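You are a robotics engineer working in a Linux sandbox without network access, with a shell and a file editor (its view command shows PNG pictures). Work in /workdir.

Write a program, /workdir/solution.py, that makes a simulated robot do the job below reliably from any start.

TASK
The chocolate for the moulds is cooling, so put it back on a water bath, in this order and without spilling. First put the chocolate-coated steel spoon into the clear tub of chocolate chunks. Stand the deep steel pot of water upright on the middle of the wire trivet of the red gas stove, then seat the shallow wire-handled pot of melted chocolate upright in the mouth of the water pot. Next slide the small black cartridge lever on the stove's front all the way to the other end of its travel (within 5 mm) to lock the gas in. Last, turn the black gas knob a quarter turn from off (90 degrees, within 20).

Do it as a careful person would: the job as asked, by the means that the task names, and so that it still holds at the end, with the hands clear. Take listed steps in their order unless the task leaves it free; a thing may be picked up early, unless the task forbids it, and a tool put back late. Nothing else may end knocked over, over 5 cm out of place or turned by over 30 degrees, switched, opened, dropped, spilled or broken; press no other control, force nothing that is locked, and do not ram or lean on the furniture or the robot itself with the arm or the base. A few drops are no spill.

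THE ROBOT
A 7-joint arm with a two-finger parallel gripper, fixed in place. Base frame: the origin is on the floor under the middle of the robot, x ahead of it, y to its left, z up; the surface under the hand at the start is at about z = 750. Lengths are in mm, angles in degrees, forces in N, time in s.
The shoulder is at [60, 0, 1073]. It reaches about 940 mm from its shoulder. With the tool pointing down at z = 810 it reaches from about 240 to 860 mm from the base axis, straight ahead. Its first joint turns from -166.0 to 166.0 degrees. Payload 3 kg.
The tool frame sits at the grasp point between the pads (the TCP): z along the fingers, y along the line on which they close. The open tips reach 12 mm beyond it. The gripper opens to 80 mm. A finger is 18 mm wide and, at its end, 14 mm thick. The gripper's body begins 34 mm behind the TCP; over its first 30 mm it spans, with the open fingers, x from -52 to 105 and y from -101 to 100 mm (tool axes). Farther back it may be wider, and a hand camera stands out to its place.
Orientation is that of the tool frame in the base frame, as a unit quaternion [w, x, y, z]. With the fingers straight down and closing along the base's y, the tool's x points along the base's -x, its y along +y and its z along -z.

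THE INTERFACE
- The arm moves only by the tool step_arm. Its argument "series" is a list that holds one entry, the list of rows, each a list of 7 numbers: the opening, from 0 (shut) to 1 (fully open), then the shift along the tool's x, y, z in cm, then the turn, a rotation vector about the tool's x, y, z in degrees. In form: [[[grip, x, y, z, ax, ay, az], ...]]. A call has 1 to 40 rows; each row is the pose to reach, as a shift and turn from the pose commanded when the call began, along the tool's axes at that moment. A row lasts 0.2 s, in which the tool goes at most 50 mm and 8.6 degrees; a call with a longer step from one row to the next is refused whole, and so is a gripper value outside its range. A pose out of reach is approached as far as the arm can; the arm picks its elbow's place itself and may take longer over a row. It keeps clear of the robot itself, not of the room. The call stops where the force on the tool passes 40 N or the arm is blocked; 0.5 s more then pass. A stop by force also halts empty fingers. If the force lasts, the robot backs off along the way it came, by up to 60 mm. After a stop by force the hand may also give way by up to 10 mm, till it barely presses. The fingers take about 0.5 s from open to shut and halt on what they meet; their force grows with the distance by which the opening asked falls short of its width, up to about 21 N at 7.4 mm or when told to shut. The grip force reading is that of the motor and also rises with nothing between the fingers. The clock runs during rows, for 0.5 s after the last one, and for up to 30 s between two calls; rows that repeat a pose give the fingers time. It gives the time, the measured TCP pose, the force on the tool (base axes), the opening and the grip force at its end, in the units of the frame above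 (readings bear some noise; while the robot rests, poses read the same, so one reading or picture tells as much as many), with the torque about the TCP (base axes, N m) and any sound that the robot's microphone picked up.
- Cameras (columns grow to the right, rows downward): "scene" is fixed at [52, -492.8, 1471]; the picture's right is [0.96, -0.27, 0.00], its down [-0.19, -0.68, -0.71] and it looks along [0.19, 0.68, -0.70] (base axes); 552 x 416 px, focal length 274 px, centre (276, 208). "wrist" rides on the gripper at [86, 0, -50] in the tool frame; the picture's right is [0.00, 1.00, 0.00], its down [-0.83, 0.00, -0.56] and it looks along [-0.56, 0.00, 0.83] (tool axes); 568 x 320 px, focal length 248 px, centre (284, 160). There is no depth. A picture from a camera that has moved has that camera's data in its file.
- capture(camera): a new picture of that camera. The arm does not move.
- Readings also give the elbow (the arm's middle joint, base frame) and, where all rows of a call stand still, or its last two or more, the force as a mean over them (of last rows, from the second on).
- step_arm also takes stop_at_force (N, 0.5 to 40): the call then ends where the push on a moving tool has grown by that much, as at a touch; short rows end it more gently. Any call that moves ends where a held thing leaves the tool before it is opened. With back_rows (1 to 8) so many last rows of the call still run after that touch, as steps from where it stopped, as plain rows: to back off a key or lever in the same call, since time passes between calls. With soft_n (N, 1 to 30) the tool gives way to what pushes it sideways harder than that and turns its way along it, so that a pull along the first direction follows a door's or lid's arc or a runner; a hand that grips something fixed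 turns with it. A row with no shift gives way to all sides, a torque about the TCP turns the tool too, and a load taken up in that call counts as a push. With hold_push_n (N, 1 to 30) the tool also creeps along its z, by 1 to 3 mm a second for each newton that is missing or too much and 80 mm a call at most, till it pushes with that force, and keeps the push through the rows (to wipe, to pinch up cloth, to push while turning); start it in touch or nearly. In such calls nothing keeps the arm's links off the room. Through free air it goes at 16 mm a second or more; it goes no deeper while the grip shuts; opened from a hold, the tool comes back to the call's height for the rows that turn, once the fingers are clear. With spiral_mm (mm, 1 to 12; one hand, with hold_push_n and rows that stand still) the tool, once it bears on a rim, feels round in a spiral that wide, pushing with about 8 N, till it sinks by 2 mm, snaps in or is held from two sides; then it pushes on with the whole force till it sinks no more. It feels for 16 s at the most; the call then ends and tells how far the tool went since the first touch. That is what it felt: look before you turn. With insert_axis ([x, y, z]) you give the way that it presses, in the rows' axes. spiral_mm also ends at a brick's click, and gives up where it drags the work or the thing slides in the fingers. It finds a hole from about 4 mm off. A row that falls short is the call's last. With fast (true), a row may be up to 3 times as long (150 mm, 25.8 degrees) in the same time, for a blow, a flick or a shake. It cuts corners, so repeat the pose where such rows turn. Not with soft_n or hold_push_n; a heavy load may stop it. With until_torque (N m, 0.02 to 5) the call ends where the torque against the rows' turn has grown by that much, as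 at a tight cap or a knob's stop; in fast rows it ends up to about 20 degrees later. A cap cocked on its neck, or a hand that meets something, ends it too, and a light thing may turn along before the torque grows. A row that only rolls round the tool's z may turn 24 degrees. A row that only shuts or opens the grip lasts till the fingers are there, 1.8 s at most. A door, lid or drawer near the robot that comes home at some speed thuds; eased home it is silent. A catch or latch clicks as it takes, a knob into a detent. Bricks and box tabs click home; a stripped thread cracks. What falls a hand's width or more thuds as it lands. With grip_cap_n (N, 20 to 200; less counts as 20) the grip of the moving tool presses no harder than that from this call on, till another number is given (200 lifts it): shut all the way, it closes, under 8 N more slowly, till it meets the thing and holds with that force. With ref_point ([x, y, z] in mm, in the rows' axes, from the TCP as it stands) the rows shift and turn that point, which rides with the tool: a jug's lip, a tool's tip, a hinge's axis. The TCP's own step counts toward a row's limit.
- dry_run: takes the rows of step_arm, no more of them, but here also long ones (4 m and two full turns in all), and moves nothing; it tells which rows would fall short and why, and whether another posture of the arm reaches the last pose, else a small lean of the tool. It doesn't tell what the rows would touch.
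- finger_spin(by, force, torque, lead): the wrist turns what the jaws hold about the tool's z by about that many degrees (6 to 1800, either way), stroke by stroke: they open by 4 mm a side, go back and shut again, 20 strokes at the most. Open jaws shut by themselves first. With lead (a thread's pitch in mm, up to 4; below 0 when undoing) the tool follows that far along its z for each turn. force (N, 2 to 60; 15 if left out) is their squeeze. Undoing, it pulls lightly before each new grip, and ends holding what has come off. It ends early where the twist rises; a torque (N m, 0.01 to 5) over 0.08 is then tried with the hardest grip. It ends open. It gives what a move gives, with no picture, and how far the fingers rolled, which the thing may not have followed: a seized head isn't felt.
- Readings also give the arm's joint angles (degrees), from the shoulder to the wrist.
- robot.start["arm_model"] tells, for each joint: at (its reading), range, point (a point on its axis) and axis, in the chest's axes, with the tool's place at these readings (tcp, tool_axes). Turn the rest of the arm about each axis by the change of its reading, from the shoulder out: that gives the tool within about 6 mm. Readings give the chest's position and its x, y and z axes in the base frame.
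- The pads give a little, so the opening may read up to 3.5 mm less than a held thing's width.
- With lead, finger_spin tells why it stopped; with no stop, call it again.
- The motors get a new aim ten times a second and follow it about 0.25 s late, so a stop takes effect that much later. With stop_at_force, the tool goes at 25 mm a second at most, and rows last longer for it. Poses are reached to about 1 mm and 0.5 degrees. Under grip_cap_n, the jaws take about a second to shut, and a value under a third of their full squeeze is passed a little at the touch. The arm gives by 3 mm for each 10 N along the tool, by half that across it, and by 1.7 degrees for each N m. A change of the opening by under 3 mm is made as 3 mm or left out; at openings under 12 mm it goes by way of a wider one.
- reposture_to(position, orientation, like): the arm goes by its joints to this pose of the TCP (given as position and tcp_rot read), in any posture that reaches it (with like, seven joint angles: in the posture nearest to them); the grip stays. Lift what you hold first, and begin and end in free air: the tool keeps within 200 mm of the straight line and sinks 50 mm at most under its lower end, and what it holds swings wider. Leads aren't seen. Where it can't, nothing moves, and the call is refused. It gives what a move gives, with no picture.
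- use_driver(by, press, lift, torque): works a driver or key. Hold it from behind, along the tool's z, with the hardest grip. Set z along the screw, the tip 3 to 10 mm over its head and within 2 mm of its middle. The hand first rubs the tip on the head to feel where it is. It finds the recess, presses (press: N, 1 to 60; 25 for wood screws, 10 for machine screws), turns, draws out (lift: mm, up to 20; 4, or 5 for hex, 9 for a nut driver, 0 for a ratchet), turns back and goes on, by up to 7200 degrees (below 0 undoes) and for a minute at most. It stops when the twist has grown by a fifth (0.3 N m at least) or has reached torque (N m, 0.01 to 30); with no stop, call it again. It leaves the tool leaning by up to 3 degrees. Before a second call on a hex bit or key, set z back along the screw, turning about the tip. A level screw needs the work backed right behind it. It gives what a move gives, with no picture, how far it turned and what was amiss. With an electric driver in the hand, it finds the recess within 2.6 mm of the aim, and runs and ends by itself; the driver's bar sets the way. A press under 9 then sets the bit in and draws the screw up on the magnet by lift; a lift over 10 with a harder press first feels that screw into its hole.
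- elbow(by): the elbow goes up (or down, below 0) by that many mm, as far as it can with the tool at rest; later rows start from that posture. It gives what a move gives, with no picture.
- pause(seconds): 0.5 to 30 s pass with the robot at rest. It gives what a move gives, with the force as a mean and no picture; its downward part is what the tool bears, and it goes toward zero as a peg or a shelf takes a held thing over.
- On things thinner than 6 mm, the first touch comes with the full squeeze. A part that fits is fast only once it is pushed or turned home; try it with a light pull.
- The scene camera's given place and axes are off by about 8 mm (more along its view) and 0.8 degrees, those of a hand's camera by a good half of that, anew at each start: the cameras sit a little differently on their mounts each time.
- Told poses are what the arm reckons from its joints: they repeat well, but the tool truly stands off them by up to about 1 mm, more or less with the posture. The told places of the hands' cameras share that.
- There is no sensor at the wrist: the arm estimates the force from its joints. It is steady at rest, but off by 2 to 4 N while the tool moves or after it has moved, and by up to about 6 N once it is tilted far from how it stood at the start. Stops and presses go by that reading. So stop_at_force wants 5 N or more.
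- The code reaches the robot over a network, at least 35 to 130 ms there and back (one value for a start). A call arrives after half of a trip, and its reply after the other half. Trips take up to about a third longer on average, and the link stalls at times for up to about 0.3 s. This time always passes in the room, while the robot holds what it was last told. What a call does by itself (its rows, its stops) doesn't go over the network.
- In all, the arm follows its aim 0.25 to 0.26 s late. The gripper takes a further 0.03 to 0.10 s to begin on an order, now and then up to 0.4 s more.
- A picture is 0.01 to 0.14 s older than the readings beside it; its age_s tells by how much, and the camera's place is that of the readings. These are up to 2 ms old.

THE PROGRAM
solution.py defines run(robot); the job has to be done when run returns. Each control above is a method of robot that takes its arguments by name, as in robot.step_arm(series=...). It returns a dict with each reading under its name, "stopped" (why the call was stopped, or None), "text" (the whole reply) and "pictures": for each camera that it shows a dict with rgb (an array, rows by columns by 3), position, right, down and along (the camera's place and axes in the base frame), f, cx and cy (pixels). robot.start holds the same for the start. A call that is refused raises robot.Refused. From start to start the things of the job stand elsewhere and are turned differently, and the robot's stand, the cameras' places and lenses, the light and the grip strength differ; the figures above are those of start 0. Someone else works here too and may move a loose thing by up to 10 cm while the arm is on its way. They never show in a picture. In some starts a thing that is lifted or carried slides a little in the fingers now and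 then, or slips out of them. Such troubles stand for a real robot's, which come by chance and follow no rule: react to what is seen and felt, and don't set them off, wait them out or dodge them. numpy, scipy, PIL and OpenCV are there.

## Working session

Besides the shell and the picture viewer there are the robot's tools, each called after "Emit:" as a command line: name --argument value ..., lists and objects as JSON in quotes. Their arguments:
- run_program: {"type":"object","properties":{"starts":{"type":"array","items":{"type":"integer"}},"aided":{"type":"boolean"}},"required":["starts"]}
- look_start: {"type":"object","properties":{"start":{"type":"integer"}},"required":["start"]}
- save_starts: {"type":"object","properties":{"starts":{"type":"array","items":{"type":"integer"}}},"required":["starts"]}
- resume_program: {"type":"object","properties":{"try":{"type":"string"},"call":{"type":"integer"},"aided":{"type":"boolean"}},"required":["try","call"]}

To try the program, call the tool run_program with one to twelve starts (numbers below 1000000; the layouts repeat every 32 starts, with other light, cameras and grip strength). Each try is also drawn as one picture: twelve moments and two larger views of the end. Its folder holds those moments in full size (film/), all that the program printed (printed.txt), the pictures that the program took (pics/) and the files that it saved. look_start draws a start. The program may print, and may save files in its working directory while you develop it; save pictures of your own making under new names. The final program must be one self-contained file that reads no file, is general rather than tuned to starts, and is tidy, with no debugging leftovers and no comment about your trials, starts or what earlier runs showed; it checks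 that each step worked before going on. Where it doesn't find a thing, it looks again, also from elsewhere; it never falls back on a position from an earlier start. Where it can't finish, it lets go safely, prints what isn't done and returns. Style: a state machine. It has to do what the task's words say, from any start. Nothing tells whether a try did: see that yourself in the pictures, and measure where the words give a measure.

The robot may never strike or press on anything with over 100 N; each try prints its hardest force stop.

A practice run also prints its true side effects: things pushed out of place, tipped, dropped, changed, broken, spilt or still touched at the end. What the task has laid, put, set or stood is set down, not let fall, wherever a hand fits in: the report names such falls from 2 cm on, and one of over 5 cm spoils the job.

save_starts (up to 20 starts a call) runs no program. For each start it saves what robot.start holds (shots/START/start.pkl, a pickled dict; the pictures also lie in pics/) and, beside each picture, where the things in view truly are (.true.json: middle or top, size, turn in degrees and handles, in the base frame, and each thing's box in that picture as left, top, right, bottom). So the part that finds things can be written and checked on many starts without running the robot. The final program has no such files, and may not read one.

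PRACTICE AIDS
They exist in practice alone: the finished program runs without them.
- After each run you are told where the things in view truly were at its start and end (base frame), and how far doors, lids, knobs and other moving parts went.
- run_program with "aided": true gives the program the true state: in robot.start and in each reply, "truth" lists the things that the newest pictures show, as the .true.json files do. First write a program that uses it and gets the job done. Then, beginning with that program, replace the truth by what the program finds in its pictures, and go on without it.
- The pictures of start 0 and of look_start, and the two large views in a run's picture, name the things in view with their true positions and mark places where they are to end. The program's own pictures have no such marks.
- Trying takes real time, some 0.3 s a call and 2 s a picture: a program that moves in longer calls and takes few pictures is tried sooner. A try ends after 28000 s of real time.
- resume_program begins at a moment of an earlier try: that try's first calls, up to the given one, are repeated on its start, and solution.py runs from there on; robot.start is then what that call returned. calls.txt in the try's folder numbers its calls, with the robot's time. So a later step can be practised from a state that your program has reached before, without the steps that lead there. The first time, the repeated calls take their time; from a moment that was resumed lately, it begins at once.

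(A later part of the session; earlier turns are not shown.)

Emit:
run_program --starts '[8646,8747,8848,8949,9050,9151,9252,9353,9454,9555]'

```text
start 8646: the program ran to its end; ended at 267 s after 145 calls; force stops 0; side effects: none; picture: runs/061_start8646/film.png
truly, at the start (base frame, mm): dessert spoon middle [628.0, 99.0, 764.0], turned -89.0 degrees; chocolate chunk tub middle [844.0, 345.0, 794.0], turned -85.0 degrees; steel water pot middle [378.0, 108.0, 797.0], turned 81.0 degrees; stove trivet top [806.0, 1.0, 865.0], turned -90.0 degrees; melting pot middle [589.0, 392.0, 784.0], turned -100.0 degrees; water bath top [396.0, 105.0, 790.0], turned 103.0 degrees; cartridge lever middle [669.0, -163.0, 818.0], slid to 0.0 (shut 0.0, open 34.0); gas knob middle [669.0, -107.0, 798.0], turned to 0.0 degrees (shut 0.0, open 170.0)
truly, at the end (base frame, mm): dessert spoon middle [840.0, 347.0, 825.0], turned -97.0 degrees; chocolate chunk tub middle [844.0, 345.0, 794.0], turned -85.0 degrees; steel water pot middle [808.0, -15.0, 912.0], turned 175.0 degrees; stove trivet top [806.0, 1.0, 865.0], turned -90.0 degrees; melting pot middle [777.0, 23.0, 946.0], turned -119.0 degrees; cartridge lever middle [669.0, -163.0, 784.0], slid to 34.0 (shut 0.0, open 34.0); gas knob middle [669.0, -107.0, 798.0], turned to 90.2 degrees (shut 0.0, open 170.0); chopping board middle [608.0, -75.0, 754.0], turned -93.0 degrees; cartridge cover middle [816.0, -160.0, 832.0], turned to -0.0 degrees (shut 0.0, open 100.0); foil wrapper middle [668.0, -327.0, 751.0], its own corners [[619.0, -319.0, 751.0], [647.0, -372.0, 751.0], [717.0, -335.0, 750.0], [689.0, -282.0, 751.0]], 100% lying open; wire trivet middle [812.0, 9.0, 853.0],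 turned -90.0 degrees; foil wrapper middle [671.0, -333.0, 751.0], its own corners [[621.0, -337.0, 751.0], [660.0, -382.0, 751.0], [721.0, -330.0, 751.0], [681.0, -284.0, 751.0]], 100% lying open; foil wrapper middle [674.0, -335.0, 751.0], its own corners [[624.0, -333.0, 751.0], [658.0, -382.0, 751.0], [724.0, -338.0, 751.0], [690.0, -288.0, 751.0]], 100% lying open; portable gas stove middle [810.0, -28.0, 806.0], turned -91.0 degrees; gas cartridge middle [824.0, -150.0, 803.0], turned -91.0 degrees; label sheet middle [703.0, -366.0, 750.0], its own corners [[501.0, -222.0, 750.0], [507.0, -519.0, 751.0], [905.0, -510.0, 750.0], [899.0, -214.0, 750.0]], 100% lying open
truly, parts that move: cartridge lever slides from 0 (shut) to 34 (open) mm: 0 at the start, 0 to 34 on the way, 34 at the end; gas knob turns from 0 (shut) to 170 (open) degrees: 0 at the start, 0 to 90.2 on the way, 90.2 at the end; cartridge cover turns from 0 (shut) to 100 (open) degrees: -0 at the start, -0 to -0 on the way, -0 at the end
Done.

start 8747: the program ran to its end; ended at 263 s after 143 calls; force stops 0; side effects: none; picture: runs/061_start8747/film.png
truly, at the start (base frame, mm): dessert spoon middle [628.0, 99.0, 764.0], turned -89.0 degrees; chocolate chunk tub middle [844.0, 345.0, 794.0], turned -85.0 degrees; steel water pot middle [318.0, -218.0, 797.0], turned 79.0 degrees; stove trivet top [806.0, 1.0, 865.0], turned -90.0 degrees; melting pot middle [589.0, 392.0, 784.0], turned -100.0 degrees; water bath top [336.0, -221.0, 790.0], turned 101.0 degrees; cartridge lever middle [669.0, -163.0, 818.0], slid to 0.0 (shut 0.0, open 34.0); gas knob middle [669.0, -107.0, 798.0], turned to 0.0 degrees (shut 0.0, open 170.0); filled mould middle [589.0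, 225.0, 753.0], turned 2.0 degrees
truly, at the end (base frame, mm): dessert spoon middle [840.0, 347.0, 825.0], turned -97.0 degrees; chocolate chunk tub middle [844.0, 345.0, 794.0], turned -85.0 degrees; steel water pot middle [807.0, 21.0, 912.0], turned 2.0 degrees; melting pot middle [775.0, 21.0, 946.0], turned -121.0 degrees; cartridge lever middle [669.0, -163.0, 784.0], slid to 34.0 (shut 0.0, open 34.0); gas knob middle [669.0, -107.0, 798.0], turned to 90.0 degrees (shut 0.0, open 170.0); chopping board middle [608.0, -75.0, 754.0], turned -93.0 degrees; cartridge cover middle [816.0, -160.0, 832.0], turned to -0.0 degrees (shut 0.0, open 100.0); foil wrapper middle [668.0, -327.0, 751.0], its own corners [[619.0, -319.0, 751.0], [647.0, -372.0, 751.0], [717.0, -335.0, 750.0], [689.0, -282.0, 751.0]], 100% lying open; wire trivet middle [812.0, 9.0, 853.0], turned -90.0 degrees; foil wrapper middle [671.0, -333.0, 751.0], its own corners [[621.0, -337.0, 751.0], [660.0, -382.0, 751.0], [721.0, -330.0, 751.0], [681.0, -284.0, 751.0]], 100% lying open; foil wrapper middle [674.0, -335.0, 751.0], its own corners [[624.0, -333.0, 751.0], [658.0, -382.0, 751.0], [724.0, -338.0, 751.0], [690.0, -288.0, 751.0]], 100% lying open; portable gas stove middle [810.0, -27.0, 806.0], turned -91.0 degrees; gas cartridge middle [824.0, -150.0, 803.0], turned -91.0 degrees; label sheet middle [703.0, -366.0, 750.0], its own corners [[501.0, -222.0, 750.0], [507.0, -519.0, 751.0], [905.0, -510.0, 750.0], [899.0, -214.0, 750.0]], 100% lying open; filled mould middle [589.0, 225.0, 753.0], turned 2.0 degrees
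truly, parts that move: cartridge lever slides from 0 (shut) to 34 (open) mm: 0 at the start, 0 to 34 on the way, 34 at the end; gas knob turns from 0 (shut) to 170 (open) degrees: 0 at the start, 0 to 90 on the way, 90 at the end; cartridge cover turns from 0 (shut) to 100 (open) degrees: -0 at the start, -0 to -0 on the way, -0 at the end
Done.

start 8848: the program ran to its end; ended at 262 s after 145 calls; force stops 0; side effects: none; picture: runs/061_start8848/film.png
truly, at the start (base frame, mm): dessert spoon middle [628.0, -201.0, 764.0], turned -89.0 degrees; chocolate chunk tub middle [844.0, 46.0, 794.0], turned -84.0 degrees; steel water pot middle [388.0, -503.0, 797.0], turned 137.0 degrees; stove trivet top [806.0, -299.0, 865.0], turned -90.0 degrees; melting pot middle [588.0, 93.0, 784.0], turned -100.0 degrees; water bath top [401.0, -489.0, 790.0], turned 159.0 degrees; cartridge lever middle [669.0, -463.0, 818.0], slid to 0.0 (shut 0.0, open 34.0); gas knob middle [669.0, -407.0, 798.0], turned to 0.0 degrees (shut 0.0, open 170.0); chopping board middle [608.0, -375.0, 754.0], turned -93.0 degrees; filled mould middle [589.0, -75.0, 753.0], turned 2.0 degrees
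truly, at the end (base frame, mm): dessert spoon middle [841.0, 47.0, 825.0], turned -97.0 degrees; chocolate chunk tub middle [844.0, 46.0, 794.0], turned -85.0 degrees; steel water pot middle [804.0, -314.0, 912.0], turned 162.0 degrees; stove trivet top [806.0, -299.0, 865.0], turned -90.0 degrees; melting pot middle [777.0, -276.0, 947.0], turned -120.0 degrees; cartridge lever middle [669.0, -463.0, 784.0], slid to 34.0 (shut 0.0, open 34.0); gas knob middle [669.0, -407.0, 798.0], turned to 89.8 degrees (shut 0.0, open 170.0); chopping board middle [608.0, -375.0, 754.0], turned -93.0 degrees; cartridge cover middle [816.0, -460.0, 832.0], turned to -0.0 degrees (shut 0.0, open 100.0); foil wrapper middle [668.0, -627.0, 751.0], its own corners [[619.0, -619.0, 751.0], [647.0, -672.0, 751.0], [717.0, -635.0, 750.0], [689.0, -582.0, 751.0]], 100% lying open; wire trivet middle [812.0, -290.0, 853.0], turned -90.0 degrees; foil wrapper middle [671.0, -633.0, 751.0], its own corners [[621.0, -637.0, 751.0], [661.0, -682.0, 751.0], [721.0, -629.0, 751.0], [681.0, -584.0, 751.0]], 100% lying open; foil wrapper middle [674.0, -635.0, 751.0], its own corners [[624.0, -633.0, 751.0], [658.0, -682.0, 751.0], [724.0, -637.0, 751.0], [690.0, -588.0, 751.0]], 100% lying open; portable gas stove middle [810.0, -327.0, 806.0], turned -91.0 degrees; gas cartridge middle [824.0, -450.0, 803.0], turned 89.0 degrees; label sheet middle [703.0, -666.0, 750.0], its own corners [[501.0, -522.0, 750.0], [507.0, -819.0, 751.0], [905.0, -810.0, 750.0], [899.0, -513.0, 750.0]], 100% lying open
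truly, parts that move: cartridge lever slides from 0 (shut) to 34 (open) mm: 0 at the start, 0 to 34 on the way, 34 at the end; gas knob turns from 0 (shut) to 170 (open) degrees: 0 at the start, 0 to 89.8 on the way, 89.8 at the end; cartridge cover turns from 0 (shut) to 100 (open) degrees: -0 at the start, -0 to -0 on the way, -0 at the end
Done.

start 8949: the program ran to its end; ended at 258 s after 143 calls; force stops 0; side effects: none; picture: runs/061_start8949/film.png
truly, at the start (base frame, mm): dessert spoon middle [628.0, 99.0, 764.0], turned -89.0 degrees; chocolate chunk tub middle [844.0, 346.0, 794.0], turned -84.0 degrees; steel water pot middle [362.0, -250.0, 797.0], turned -95.0 degrees; stove trivet top [806.0, 1.0, 865.0], turned -90.0 degrees; melting pot middle [588.0, 393.0, 784.0], turned -100.0 degrees; water bath top [343.0, -248.0, 790.0], turned -73.0 degrees; cartridge lever middle [669.0, -163.0, 818.0], slid to 0.0 (shut 0.0, open 34.0); gas knob middle [669.0, -107.0, 798.0], turned to 0.0 degrees (shut 0.0, open 170.0); filled mould middle [589.0, 225.0, 753.0], turned 2.0 degrees
truly, at the end (base frame, mm): dessert spoon middle [840.0, 346.0, 825.0], turned -97.0 degrees; chocolate chunk tub middle [844.0, 346.0, 794.0], turned -85.0 degrees; steel water pot middle [811.0, -16.0, 912.0], turned -177.0 degrees; stove trivet top [806.0, 1.0, 865.0], turned -90.0 degrees; melting pot middle [777.0, 22.0, 946.0], turned -120.0 degrees; cartridge lever middle [669.0, -163.0, 784.0], slid to 34.0 (shut 0.0, open 34.0); gas knob middle [669.0, -107.0, 798.0], turned to 89.9 degrees (shut 0.0, open 170.0); chopping board middle [608.0, -75.0, 754.0], turned -93.0 degrees; cartridge cover middle [817.0, -160.0,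 832.0], turned to -0.0 degrees (shut 0.0, open 100.0); foil wrapper middle [668.0, -327.0, 751.0], its own corners [[619.0, -319.0, 751.0], [647.0, -372.0, 751.0], [717.0, -335.0, 750.0], [689.0, -282.0, 751.0]], 100% lying open; wire trivet middle [812.0, 10.0, 853.0], turned -90.0 degrees; foil wrapper middle [671.0, -333.0, 751.0], its own corners [[621.0, -337.0, 751.0], [661.0, -382.0, 751.0], [721.0, -329.0, 751.0], [681.0, -284.0, 751.0]], 100% lying open; foil wrapper middle [674.0, -335.0, 751.0], its own corners [[624.0, -333.0, 751.0], [658.0, -382.0, 751.0], [724.0, -337.0, 751.0], [690.0, -288.0, 751.0]], 100% lying open; portable gas stove middle [810.0, -27.0, 806.0], turned -91.0 degrees; label sheet middle [703.0, -366.0, 750.0], its own corners [[501.0, -222.0, 750.0], [507.0, -519.0, 751.0], [905.0, -510.0, 750.0], [899.0, -213.0, 750.0]], 100% lying open; filled mould middle [589.0, 225.0, 753.0], turned 2.0 degrees
truly, parts that move: cartridge lever slides from 0 (shut) to 34 (open) mm: 0 at the start, 0 to 34 on the way, 34 at the end; gas knob turns from 0 (shut) to 170 (open) degrees: 0 at the start, 0 to 90 on the way, 89.9 at the end; cartridge cover turns from 0 (shut) to 100 (open) degrees: -0 at the start, -0 to -0 on the way, -0 at the end
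Done.

start 9050: the program ran to its end; ended at 272 s after 145 calls; force stops 0; side effects: none; picture: runs/061_start9050/film.png
truly, at the start (base frame, mm): dessert spoon middle [628.0, -201.0, 764.0], turned -89.0 degrees; chocolate chunk tub middle [844.0, 45.0, 794.0], turned -85.0 degrees; steel water pot middle [354.0, -463.0, 797.0], turned 34.0 degrees; stove trivet top [806.0, -299.0, 865.0], turned -90.0 degrees; melting pot middle [588.0, 92.0, 784.0], turned -100.0 degrees; water bath top [364.0, -478.0, 790.0], turned 56.0 degrees; cartridge lever middle [669.0, -463.0, 818.0], slid to 0.0 (shut 0.0, open 34.0); gas knob middle [669.0, -407.0, 798.0], turned to 0.0 degrees (shut 0.0, open 170.0)
truly, at the end (base frame, mm): dessert spoon middle [841.0, 46.0, 825.0], turned -97.0 degrees; chocolate chunk tub middle [844.0, 45.0, 794.0], turned -85.0 degrees; steel water pot middle [801.0, -312.0, 912.0], turned 157.0 degrees; melting pot middle [774.0, -274.0, 947.0], turned -120.0 degrees; cartridge lever middle [669.0, -463.0, 784.0], slid to 34.0 (shut 0.0, open 34.0); gas knob middle [669.0, -407.0, 798.0], turned to 89.8 degrees (shut 0.0, open 170.0); chopping board middle [608.0, -375.0, 754.0], turned -93.0 degrees; cartridge cover middle [816.0, -460.0, 832.0], turned to -0.0 degrees (shut 0.0, open 100.0); foil wrapper middle [668.0, -627.0, 751.0], its own corners [[618.0, -619.0, 751.0], [647.0, -672.0, 751.0], [717.0, -635.0, 750.0], [689.0, -582.0, 751.0]], 100% lying open; wire trivet middle [812.0, -291.0, 853.0], turned -90.0 degrees; foil wrapper middle [671.0, -633.0, 751.0], its own corners [[621.0, -637.0, 751.0], [660.0, -682.0, 751.0], [721.0, -630.0, 751.0], [681.0, -584.0, 751.0]], 100% lying open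; foil wrapper middle [674.0, -635.0, 751.0], its own corners [[624.0, -633.0, 751.0], [657.0, -682.0, 751.0], [724.0, -638.0, 751.0], [690.0, -588.0, 751.0]], 100% lying open; portable gas stove middle [810.0, -328.0, 806.0], turned -91.0 degrees; gas cartridge middle [824.0, -450.0, 803.0], turned 89.0 degrees; label sheet middle [703.0, -666.0, 750.0], its own corners [[501.0, -522.0, 750.0], [507.0, -819.0, 751.0], [905.0, -810.0, 750.0], [899.0, -514.0, 750.0]], 100% lying open; filled mould middle [589.0, -75.0, 753.0], turned 2.0 degrees
truly, parts that move: cartridge lever slides from 0 (shut) to 34 (open) mm: 0 at the start, 0 to 34 on the way, 34 at the end; gas knob turns from 0 (shut) to 170 (open) degrees: 0 at the start, 0 to 89.8 on the way, 89.8 at the end; cartridge cover turns from 0 (shut) to 100 (open) degrees: -0 at the start, -0 to -0 on the way, -0 at the end
Done.

start 9151: the program ran to its end; ended at 279 s after 145 calls; force stops 0; side effects: none; picture: runs/061_start9151/film.png
truly, at the start (base frame, mm): dessert spoon middle [628.0, -201.0, 764.0], turned -89.0 degrees; chocolate chunk tub middle [844.0, 45.0, 794.0], turned -85.0 degrees; steel water pot middle [399.0, -164.0, 797.0], turned -10.0 degrees; stove trivet top [806.0, -299.0, 865.0], turned -90.0 degrees; melting pot middle [588.0, 92.0, 784.0], turned -100.0 degrees; cartridge lever middle [669.0, -463.0, 818.0], slid to 0.0 (shut 0.0, open 34.0); gas knob middle [669.0, -407.0, 798.0], turned to 0.0 degrees (shut 0.0, open 170.0); filled mould middle [589.0, -75.0, 753.0], turned 2.0 degrees; pointed chocolate chunk middle [801.0, 57.0, 834.0], turned -85.0 degrees
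truly, at the end (base frame, mm): dessert spoon middle [839.0, 47.0, 825.0], turned -96.0 degrees; chocolate chunk tub middle [844.0, 45.0, 794.0], turned -85.0 degrees; steel water pot middle [802.0, -312.0, 912.0], turned 158.0 degrees; melting pot middle [775.0, -274.0, 947.0], turned -120.0 degrees; cartridge lever middle [669.0, -463.0, 784.0], slid to 34.0 (shut 0.0, open 34.0); gas knob middle [669.0, -407.0, 798.0], turned to 89.8 degrees (shut 0.0, open 170.0); chopping board middle [608.0, -375.0, 754.0], turned -93.0 degrees; cartridge cover middle [816.0, -460.0, 832.0], turned to -0.0 degrees (shut 0.0, open 100.0); wire trivet middle [812.0, -291.0, 853.0], turned -90.0 degrees; foil wrapper middle [668.0, -627.0, 751.0], its own corners [[618.0, -619.0, 751.0], [647.0, -672.0, 751.0], [717.0, -635.0, 750.0], [689.0, -582.0, 751.0]], 100% lying open; foil wrapper middle [671.0, -633.0, 751.0], its own corners [[621.0, -637.0, 751.0], [660.0, -682.0, 751.0], [721.0, -630.0, 751.0], [681.0, -584.0, 751.0]], 100% lying open; foil wrapper middle [674.0, -635.0, 751.0], its own corners [[624.0, -633.0, 751.0], [657.0, -682.0, 751.0], [724.0, -638.0, 751.0], [690.0, -588.0, 751.0]], 100% lying open; portable gas stove middle [810.0, -327.0, 806.0], turned -91.0 degrees; gas cartridge middle [824.0, -450.0, 803.0], turned 89.0 degrees; label sheet middle [703.0, -666.0, 750.0], its own corners [[501.0, -522.0, 750.0], [507.0, -819.0, 751.0], [905.0, -810.0, 750.0], [899.0, -514.0, 750.0]], 100% lying open; filled mould middle [589.0, -75.0, 753.0], turned 2.0 degrees
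truly, parts that move: cartridge lever slides from 0 (shut) to 34 (open) mm: 0 at the start, 0 to 34 on the way, 34 at the end; gas knob turns from 0 (shut) to 170 (open) degrees: 0 at the start, 0 to 89.8 on the way, 89.8 at the end; cartridge cover turns from 0 (shut) to 100 (open) degrees: -0 at the start, -0 to -0 on the way, -0 at the end
Done.

start 9252: the program ran to its end; ended at 261 s after 145 calls; force stops 0; side effects: none; picture: runs/061_start9252/film.png
truly, at the start (base frame, mm): dessert spoon middle [678.0, 49.0, 764.0], turned -89.0 degrees; chocolate chunk tub middle [894.0, 296.0, 794.0], turned -84.0 degrees; steel water pot middle [307.0, -123.0, 797.0], turned 73.0 degrees; stove trivet top [856.0, -49.0, 865.0], turned -90.0 degrees; melting pot middle [638.0, 343.0, 784.0], turned -100.0 degrees; water bath top [325.0, -128.0, 790.0], turned 95.0 degrees; cartridge lever middle [719.0, -213.0, 818.0], slid to 0.0 (shut 0.0, open 34.0); gas knob middle [719.0, -157.0, 798.0], turned to 0.0 degrees (shut 0.0, open 170.0); filled mould middle [639.0, 175.0, 753.0], turned 2.0 degrees
truly, at the end (base frame, mm): dessert spoon middle [894.0, 299.0, 825.0], turned -99.0 degrees; chocolate chunk tub middle [894.0, 296.0, 794.0], turned -85.0 degrees; steel water pot middle [851.0, -26.0, 912.0], turned -2.0 degrees; melting pot middle [816.0, -25.0, 947.0], turned -119.0 degrees; cartridge lever middle [719.0, -213.0, 785.0], slid to 32.7 (shut 0.0, open 34.0); gas knob middle [719.0, -157.0, 798.0], turned to 89.8 degrees (shut 0.0, open 170.0); chopping board middle [658.0, -125.0, 754.0], turned -93.0 degrees; cartridge cover middle [866.0, -210.0, 832.0], turned to -0.0 degrees (shut 0.0, open 100.0); wire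 trivet middle [861.0, -40.0, 853.0], turned -90.0 degrees; foil wrapper middle [718.0, -377.0, 751.0], its own corners [[669.0, -369.0, 751.0], [697.0, -422.0, 751.0], [767.0, -385.0, 750.0], [739.0, -332.0, 751.0]], 100% lying open; foil wrapper middle [721.0, -383.0, 751.0], its own corners [[671.0, -387.0, 751.0], [711.0, -432.0, 751.0], [771.0, -379.0, 751.0], [731.0, -334.0, 751.0]], 100% lying open; foil wrapper middle [724.0, -385.0, 751.0], its own corners [[674.0, -383.0, 751.0], [708.0, -432.0, 751.0], [774.0, -387.0, 751.0], [740.0, -338.0, 751.0]], 100% lying open; portable gas stove middle [860.0, -77.0, 806.0], turned -91.0 degrees; gas cartridge middle [874.0, -200.0, 803.0], turned -91.0 degrees; label sheet middle [753.0, -416.0, 750.0], its own corners [[551.0, -272.0, 750.0], [557.0, -569.0, 751.0], [955.0, -560.0, 750.0], [949.0, -263.0, 750.0]], 100% lying open; filled mould middle [639.0, 175.0, 753.0], turned 2.0 degrees
truly, parts that move: cartridge lever slides from 0 (shut) to 34 (open) mm: 0 at the start, 0 to 32.7 on the way, 32.7 at the end; gas knob turns from 0 (shut) to 170 (open) degrees: 0 at the start, 0 to 89.8 on the way, 89.8 at the end; cartridge cover turns from 0 (shut) to 100 (open) degrees: -0 at the start, -0 to -0 on the way, -0 at the end
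Done.

start 9353: the program ran to its end; ended at 269 s after 146 calls; force stops 0; side effects: none; picture: runs/061_start9353/film.png
truly, at the start (base frame, mm): dessert spoon middle [628.0, 99.0, 764.0], turned -89.0 degrees; chocolate chunk tub middle [844.0, 345.0, 794.0], turned -85.0 degrees; steel water pot middle [292.0, -173.0, 797.0], turned -27.0 degrees; stove trivet top [806.0, 1.0, 865.0], turned -90.0 degrees; melting pot middle [589.0, 392.0, 784.0], turned -100.0 degrees; water bath top [284.0, -190.0, 790.0], turned -5.0 degrees; cartridge lever middle [669.0, -163.0, 818.0], slid to 0.0 (shut 0.0, open 34.0); gas knob middle [669.0, -107.0, 798.0], turned to 0.0 degrees (shut 0.0, open 170.0); chopping board middle [608.0, -75.0, 754.0], turned -93.0 degrees; wire trivet middle [812.0, 9.0, 853.0], turned -90.0 degrees
truly, at the end (base frame, mm): dessert spoon middle [840.0, 345.0, 825.0], turned -97.0 degrees; chocolate chunk tub middle [844.0, 345.0, 794.0], turned -85.0 degrees; steel water pot middle [808.0, -17.0, 912.0], turned 179.0 degrees; melting pot middle [773.0, 21.0, 947.0], turned -120.0 degrees; cartridge lever middle [669.0, -163.0, 784.0], slid to 34.0 (shut 0.0, open 34.0); gas knob middle [669.0, -107.0, 798.0], turned to 90.1 degrees (shut 0.0, open 170.0); chopping board middle [608.0, -75.0, 754.0], turned -93.0 degrees; cartridge cover middle [817.0, -160.0, 832.0], turned to -0.0 degrees (shut 0.0, open 100.0); foil wrapper middle [668.0, -327.0, 751.0], its own corners [[619.0, -319.0, 751.0], [647.0, -372.0, 751.0], [717.0, -335.0, 750.0], [689.0, -282.0, 751.0]], 100% lying open; wire trivet middle [812.0, 9.0, 853.0], turned -90.0 degrees; foil wrapper middle [671.0, -333.0, 751.0], its own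 corners [[621.0, -337.0, 751.0], [660.0, -382.0, 751.0], [721.0, -330.0, 751.0], [681.0, -284.0, 751.0]], 100% lying open; foil wrapper middle [674.0, -335.0, 751.0], its own corners [[624.0, -333.0, 751.0], [658.0, -382.0, 751.0], [724.0, -338.0, 751.0], [690.0, -288.0, 751.0]], 100% lying open; portable gas stove middle [810.0, -28.0, 806.0], turned -91.0 degrees; gas cartridge middle [824.0, -150.0, 803.0], turned -91.0 degrees; label sheet middle [703.0, -366.0, 750.0], its own corners [[501.0, -222.0, 750.0], [507.0, -519.0, 751.0], [905.0, -510.0, 750.0], [899.0, -214.0, 750.0]], 100% lying open; filled mould middle [589.0, 225.0, 753.0], turned 2.0 degrees
truly, parts that move: cartridge lever slides from 0 (shut) to 34 (open) mm: 0 at the start, 0 to 34 on the way, 34 at the end; gas knob turns from 0 (shut) to 170 (open) degrees: 0 at the start, 0 to 90.1 on the way, 90.1 at the end; cartridge cover turns from 0 (shut) to 100 (open) degrees: -0 at the start, -0 to -0 on the way, -0 at the end
Done.

start 9454: the program ran to its end; ended at 268 s after 145 calls; force stops 0; side effects: none; picture: runs/061_start9454/film.png
truly, at the start (base frame, mm): dessert spoon middle [628.0, 99.0, 764.0], turned -89.0 degrees; chocolate chunk tub middle [844.0, 346.0, 794.0], turned -84.0 degrees; steel water pot middle [314.0, 161.0, 797.0], turned -100.0 degrees; stove trivet top [806.0, 1.0, 865.0], turned -90.0 degrees; melting pot middle [588.0, 393.0, 784.0], turned -100.0 degrees; water bath top [296.0, 164.0, 790.0], turned -78.0 degrees; cartridge lever middle [669.0, -163.0, 818.0], slid to 0.0 (shut 0.0, open 34.0); gas knob middle [669.0, -107.0, 798.0], turned to 0.0 degrees (shut 0.0, open 170.0); filled mould middle [589.0, 225.0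, 753.0], turned 2.0 degrees
truly, at the end (base frame, mm): dessert spoon middle [840.0, 348.0, 825.0], turned -97.0 degrees; chocolate chunk tub middle [844.0, 346.0, 794.0], turned -85.0 degrees; steel water pot middle [808.0, 23.0, 912.0], turned 2.0 degrees; melting pot middle [775.0, 25.0, 947.0], turned -119.0 degrees; cartridge lever middle [669.0, -163.0, 784.0], slid to 34.0 (shut 0.0, open 34.0); gas knob middle [669.0, -107.0, 798.0], turned to 90.1 degrees (shut 0.0, open 170.0); chopping board middle [608.0, -75.0, 754.0], turned -93.0 degrees; cartridge cover middle [817.0, -160.0, 832.0], turned to -0.0 degrees (shut 0.0, open 100.0); foil wrapper middle [668.0, -327.0, 751.0], its own corners [[619.0, -319.0, 751.0], [647.0, -372.0, 751.0], [717.0, -335.0, 750.0], [689.0, -282.0, 751.0]], 100% lying open; wire trivet middle [812.0, 9.0, 853.0], turned -90.0 degrees; foil wrapper middle [671.0, -333.0, 751.0], its own corners [[621.0, -337.0, 751.0], [661.0, -382.0, 751.0], [721.0, -329.0, 751.0], [681.0, -284.0, 751.0]], 100% lying open; foil wrapper middle [674.0, -335.0, 751.0], its own corners [[624.0, -333.0, 751.0], [658.0, -382.0, 751.0], [724.0, -337.0, 751.0], [690.0, -288.0, 751.0]], 100% lying open; portable gas stove middle [810.0, -27.0, 806.0], turned -91.0 degrees; gas cartridge middle [824.0, -150.0, 803.0], turned -91.0 degrees; label sheet middle [703.0, -366.0, 750.0], its own corners [[501.0, -222.0, 750.0], [507.0, -519.0, 751.0], [905.0, -510.0, 750.0], [899.0, -213.0, 750.0]], 100% lying open; filled mould middle [589.0, 225.0, 753.0], turned 2.0 degrees
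truly, parts that move: cartridge lever slides from 0 (shut) to 34 (open) mm: 0 at the start, 0 to 34 on the way, 34 at the end; gas knob turns from 0 (shut) to 170 (open) degrees: 0 at the start, 0 to 90.1 on the way, 90.1 at the end; cartridge cover turns from 0 (shut) to 100 (open) degrees: -0 at the start, -0 to -0 on the way, -0 at the end
Done.

start 9555: the program ran to its end; ended at 277 s after 146 calls; force stops 0; side effects: none; picture: runs/061_start9555/film.png
truly, at the start (base frame, mm): dessert spoon middle [628.0, 149.0, 764.0], turned -89.0 degrees; chocolate chunk tub middle [844.0, 395.0, 794.0], turned -85.0 degrees; steel water pot middle [370.0, 142.0, 797.0], turned 31.0 degrees; stove trivet top [806.0, 51.0, 865.0], turned -90.0 degrees; melting pot middle [589.0, 442.0, 784.0], turned -100.0 degrees; water bath top [380.0, 126.0, 790.0], turned 53.0 degrees; cartridge lever middle [669.0, -113.0, 818.0], slid to 0.0 (shut 0.0, open 34.0); gas knob middle [669.0, -57.0, 798.0], turned to 0.0 degrees (shut 0.0, open 170.0); chopping board middle [608.0, -25.0, 754.0], turned -93.0 degrees; wire trivet middle [812.0, 59.0, 853.0], turned -90.0 degrees; cartridge cover middle [817.0, -110.0, 832.0], turned to -0.0 degrees (shut 0.0, open 100.0); foil wrapper middle [668.0, -277.0, 751.0], its own corners [[619.0, -269.0, 751.0], [647.0, -322.0, 751.0], [717.0, -285.0, 750.0], [689.0, -232.0, 751.0]], 100% lying open; foil wrapper middle [671.0, -283.0, 751.0], its own corners [[621.0, -287.0, 751.0], [660.0, -332.0, 751.0], [721.0, -280.0, 751.0], [681.0, -234.0, 751.0]], 100% lying open; foil wrapper middle [674.0, -285.0, 751.0], its own corners [[624.0, -283.0, 751.0], [658.0, -332.0, 751.0], [724.0, -288.0, 751.0], [690.0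, -238.0, 751.0]], 100% lying open; portable gas stove middle [811.0, 22.0, 806.0], turned -91.0 degrees
truly, at the end (base frame, mm): dessert spoon middle [845.0, 396.0, 833.0], turned -94.0 degrees; chocolate chunk tub middle [844.0, 395.0, 794.0], turned -85.0 degrees; steel water pot middle [806.0, 37.0, 912.0], turned 174.0 degrees; melting pot middle [775.0, 74.0, 946.0], turned -120.0 degrees; cartridge lever middle [669.0, -113.0, 784.0], slid to 34.0 (shut 0.0, open 34.0); gas knob middle [669.0, -57.0, 798.0], turned to 90.3 degrees (shut 0.0, open 170.0); chopping board middle [608.0, -25.0, 754.0], turned -93.0 degrees; cartridge cover middle [817.0, -110.0, 832.0], turned to -0.0 degrees (shut 0.0, open 100.0); foil wrapper middle [668.0, -277.0, 751.0], its own corners [[619.0, -269.0, 751.0], [647.0, -322.0, 751.0], [717.0, -285.0, 750.0], [689.0, -232.0, 751.0]], 100% lying open; wire trivet middle [812.0, 59.0, 853.0], turned -90.0 degrees; foil wrapper middle [671.0, -283.0, 751.0], its own corners [[621.0, -287.0, 751.0], [660.0, -332.0, 751.0], [721.0, -280.0, 751.0], [681.0, -234.0, 751.0]], 100% lying open; foil wrapper middle [674.0, -285.0, 751.0], its own corners [[624.0, -283.0, 751.0], [658.0, -332.0, 751.0], [724.0, -288.0, 751.0], [690.0, -238.0, 751.0]], 100% lying open; portable gas stove middle [810.0, 22.0, 806.0], turned -91.0 degrees; gas cartridge middle [824.0, -100.0, 803.0], turned 89.0 degrees; label sheet middle [703.0, -316.0, 750.0], its own corners [[501.0, -172.0, 750.0], [507.0, -469.0, 751.0], [905.0, -460.0, 750.0], [899.0, -164.0, 750.0]], 100% lying open; filled mould middle [589.0, 275.0, 753.0], turned 2.0 degrees
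truly, parts that move: cartridge lever slides from 0 (shut) to 34 (open) mm: 0 at the start, 0 to 34 on the way, 34 at the end; gas knob turns from 0 (shut) to 170 (open) degrees: 0 at the start, 0 to 90.3 on the way, 90.3 at the end; cartridge cover turns from 0 (shut) to 100 (open) degrees: -0 at the start, -0 to -0 on the way, -0 at the end
Done.
```

```bash
cd /workdir && cat tools/tubs.py; cat tools/mould.py; python3 tools/tubs.py 061 && cp tmp/m.png tmp/m_tubs.png; python3 tools/mould.py 061 && cp tmp/m.png tmp/m_mould.png; ls runs/061_start9555/film | head -20
```

```text
import sys,glob; sys.path[:0]=['.','tools']
import numpy as np, pics, cv2
ims=[]
for d in sum((sorted(glob.glob('runs/'+a+'_*')) for a in sys.argv[1:]),[]):
    P=pics.load(d)
    # pairs of pictures from the same pose: the tub check
    idx=[j for j in range(len(P)) for i in range(6,j-1) if np.linalg.norm(P[i]['position']-P[j]['position'])<3 and P[j]['position'][0]>600 and i<12 and j<22]
    p=P[idx[0]]; im=p['rgb'][::-1,::-1,::-1][70:250,154:414]
    im=cv2.resize(im,None,fx=1.3,fy=1.3,interpolation=cv2.INTER_CUBIC); cv2.putText(im,d[-4:]+' '+p['name'],(4,16),0,.55,(0,255,255),2); ims.append(im)
while len(ims)%4: ims.append(ims[0]*0)
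cv2.imwrite('tmp/m.png',np.vstack([np.hstack(ims[i:i+4]) for i in range(0,len(ims),4)]))
import sys,glob,re,pickle,os; sys.path[:0]=['.','tools']
import numpy as np, solution as S, pics, cv2
def mounts(d,P):
    f=d+'/mount.pkl'
    if not os.path.exists(f):
        m=S.Mount(P[1:6]); pickle.dump(m.__dict__,open(f,'wb'))
    m=S.Mount.__new__(S.Mount); m.__dict__=pickle.load(open(f,'rb')); return m
rows=[]
for d in sum((sorted(glob.glob('runs/'+a+'_*')) for a in sys.argv[1:]),[]):
    P=pics.load(d); m=mounts(d,P); V=[S.View(p,80,m) for p in P[1:6]]
    t=S.match(V,S.TRIVET,S.at(600*S.X,S.TRIVET.height),650,[0],2.0).place
    mx,my=t[0]-217,t[1]+224
    ims=[]
    g=np.mgrid[-30:30,-60:60].transpose(1,2,0)*2.
    pts=np.dstack([mx-g[...,0],my-g[...,1],np.full(g.shape[:2],756.)])
    for p in P[12:]:
        v=S.View(p,80,m); c,s=v.colours(pts)
        if s.mean()>.25:
            im=np.clip(c,0,255).astype(np.uint8)[:,:,::-1].copy(); cv2.putText(im,d[-4:]+' '+p['name'],(2,10),0,.35,(0,255,255)); ims.append(im)
    ims=ims[:5]; ims+= [np.zeros_like(ims[0])]*(5-len(ims))
    rows.append(np.hstack(ims))
if len(rows)%2: rows.append(rows[0]*0)
cv2.imwrite('tmp/m.png',np.vstack([np.hstack(rows[i:i+2]) for i in range(0,len(rows),2)]))
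00_0s.png
01_26s.png
02_45s.png
03_61s.png
04_81s.png
05_100s.png
06_121s.png
07_144s.png
08_173s.png
09_199s.png
10_238s.png
11_277s.png
```

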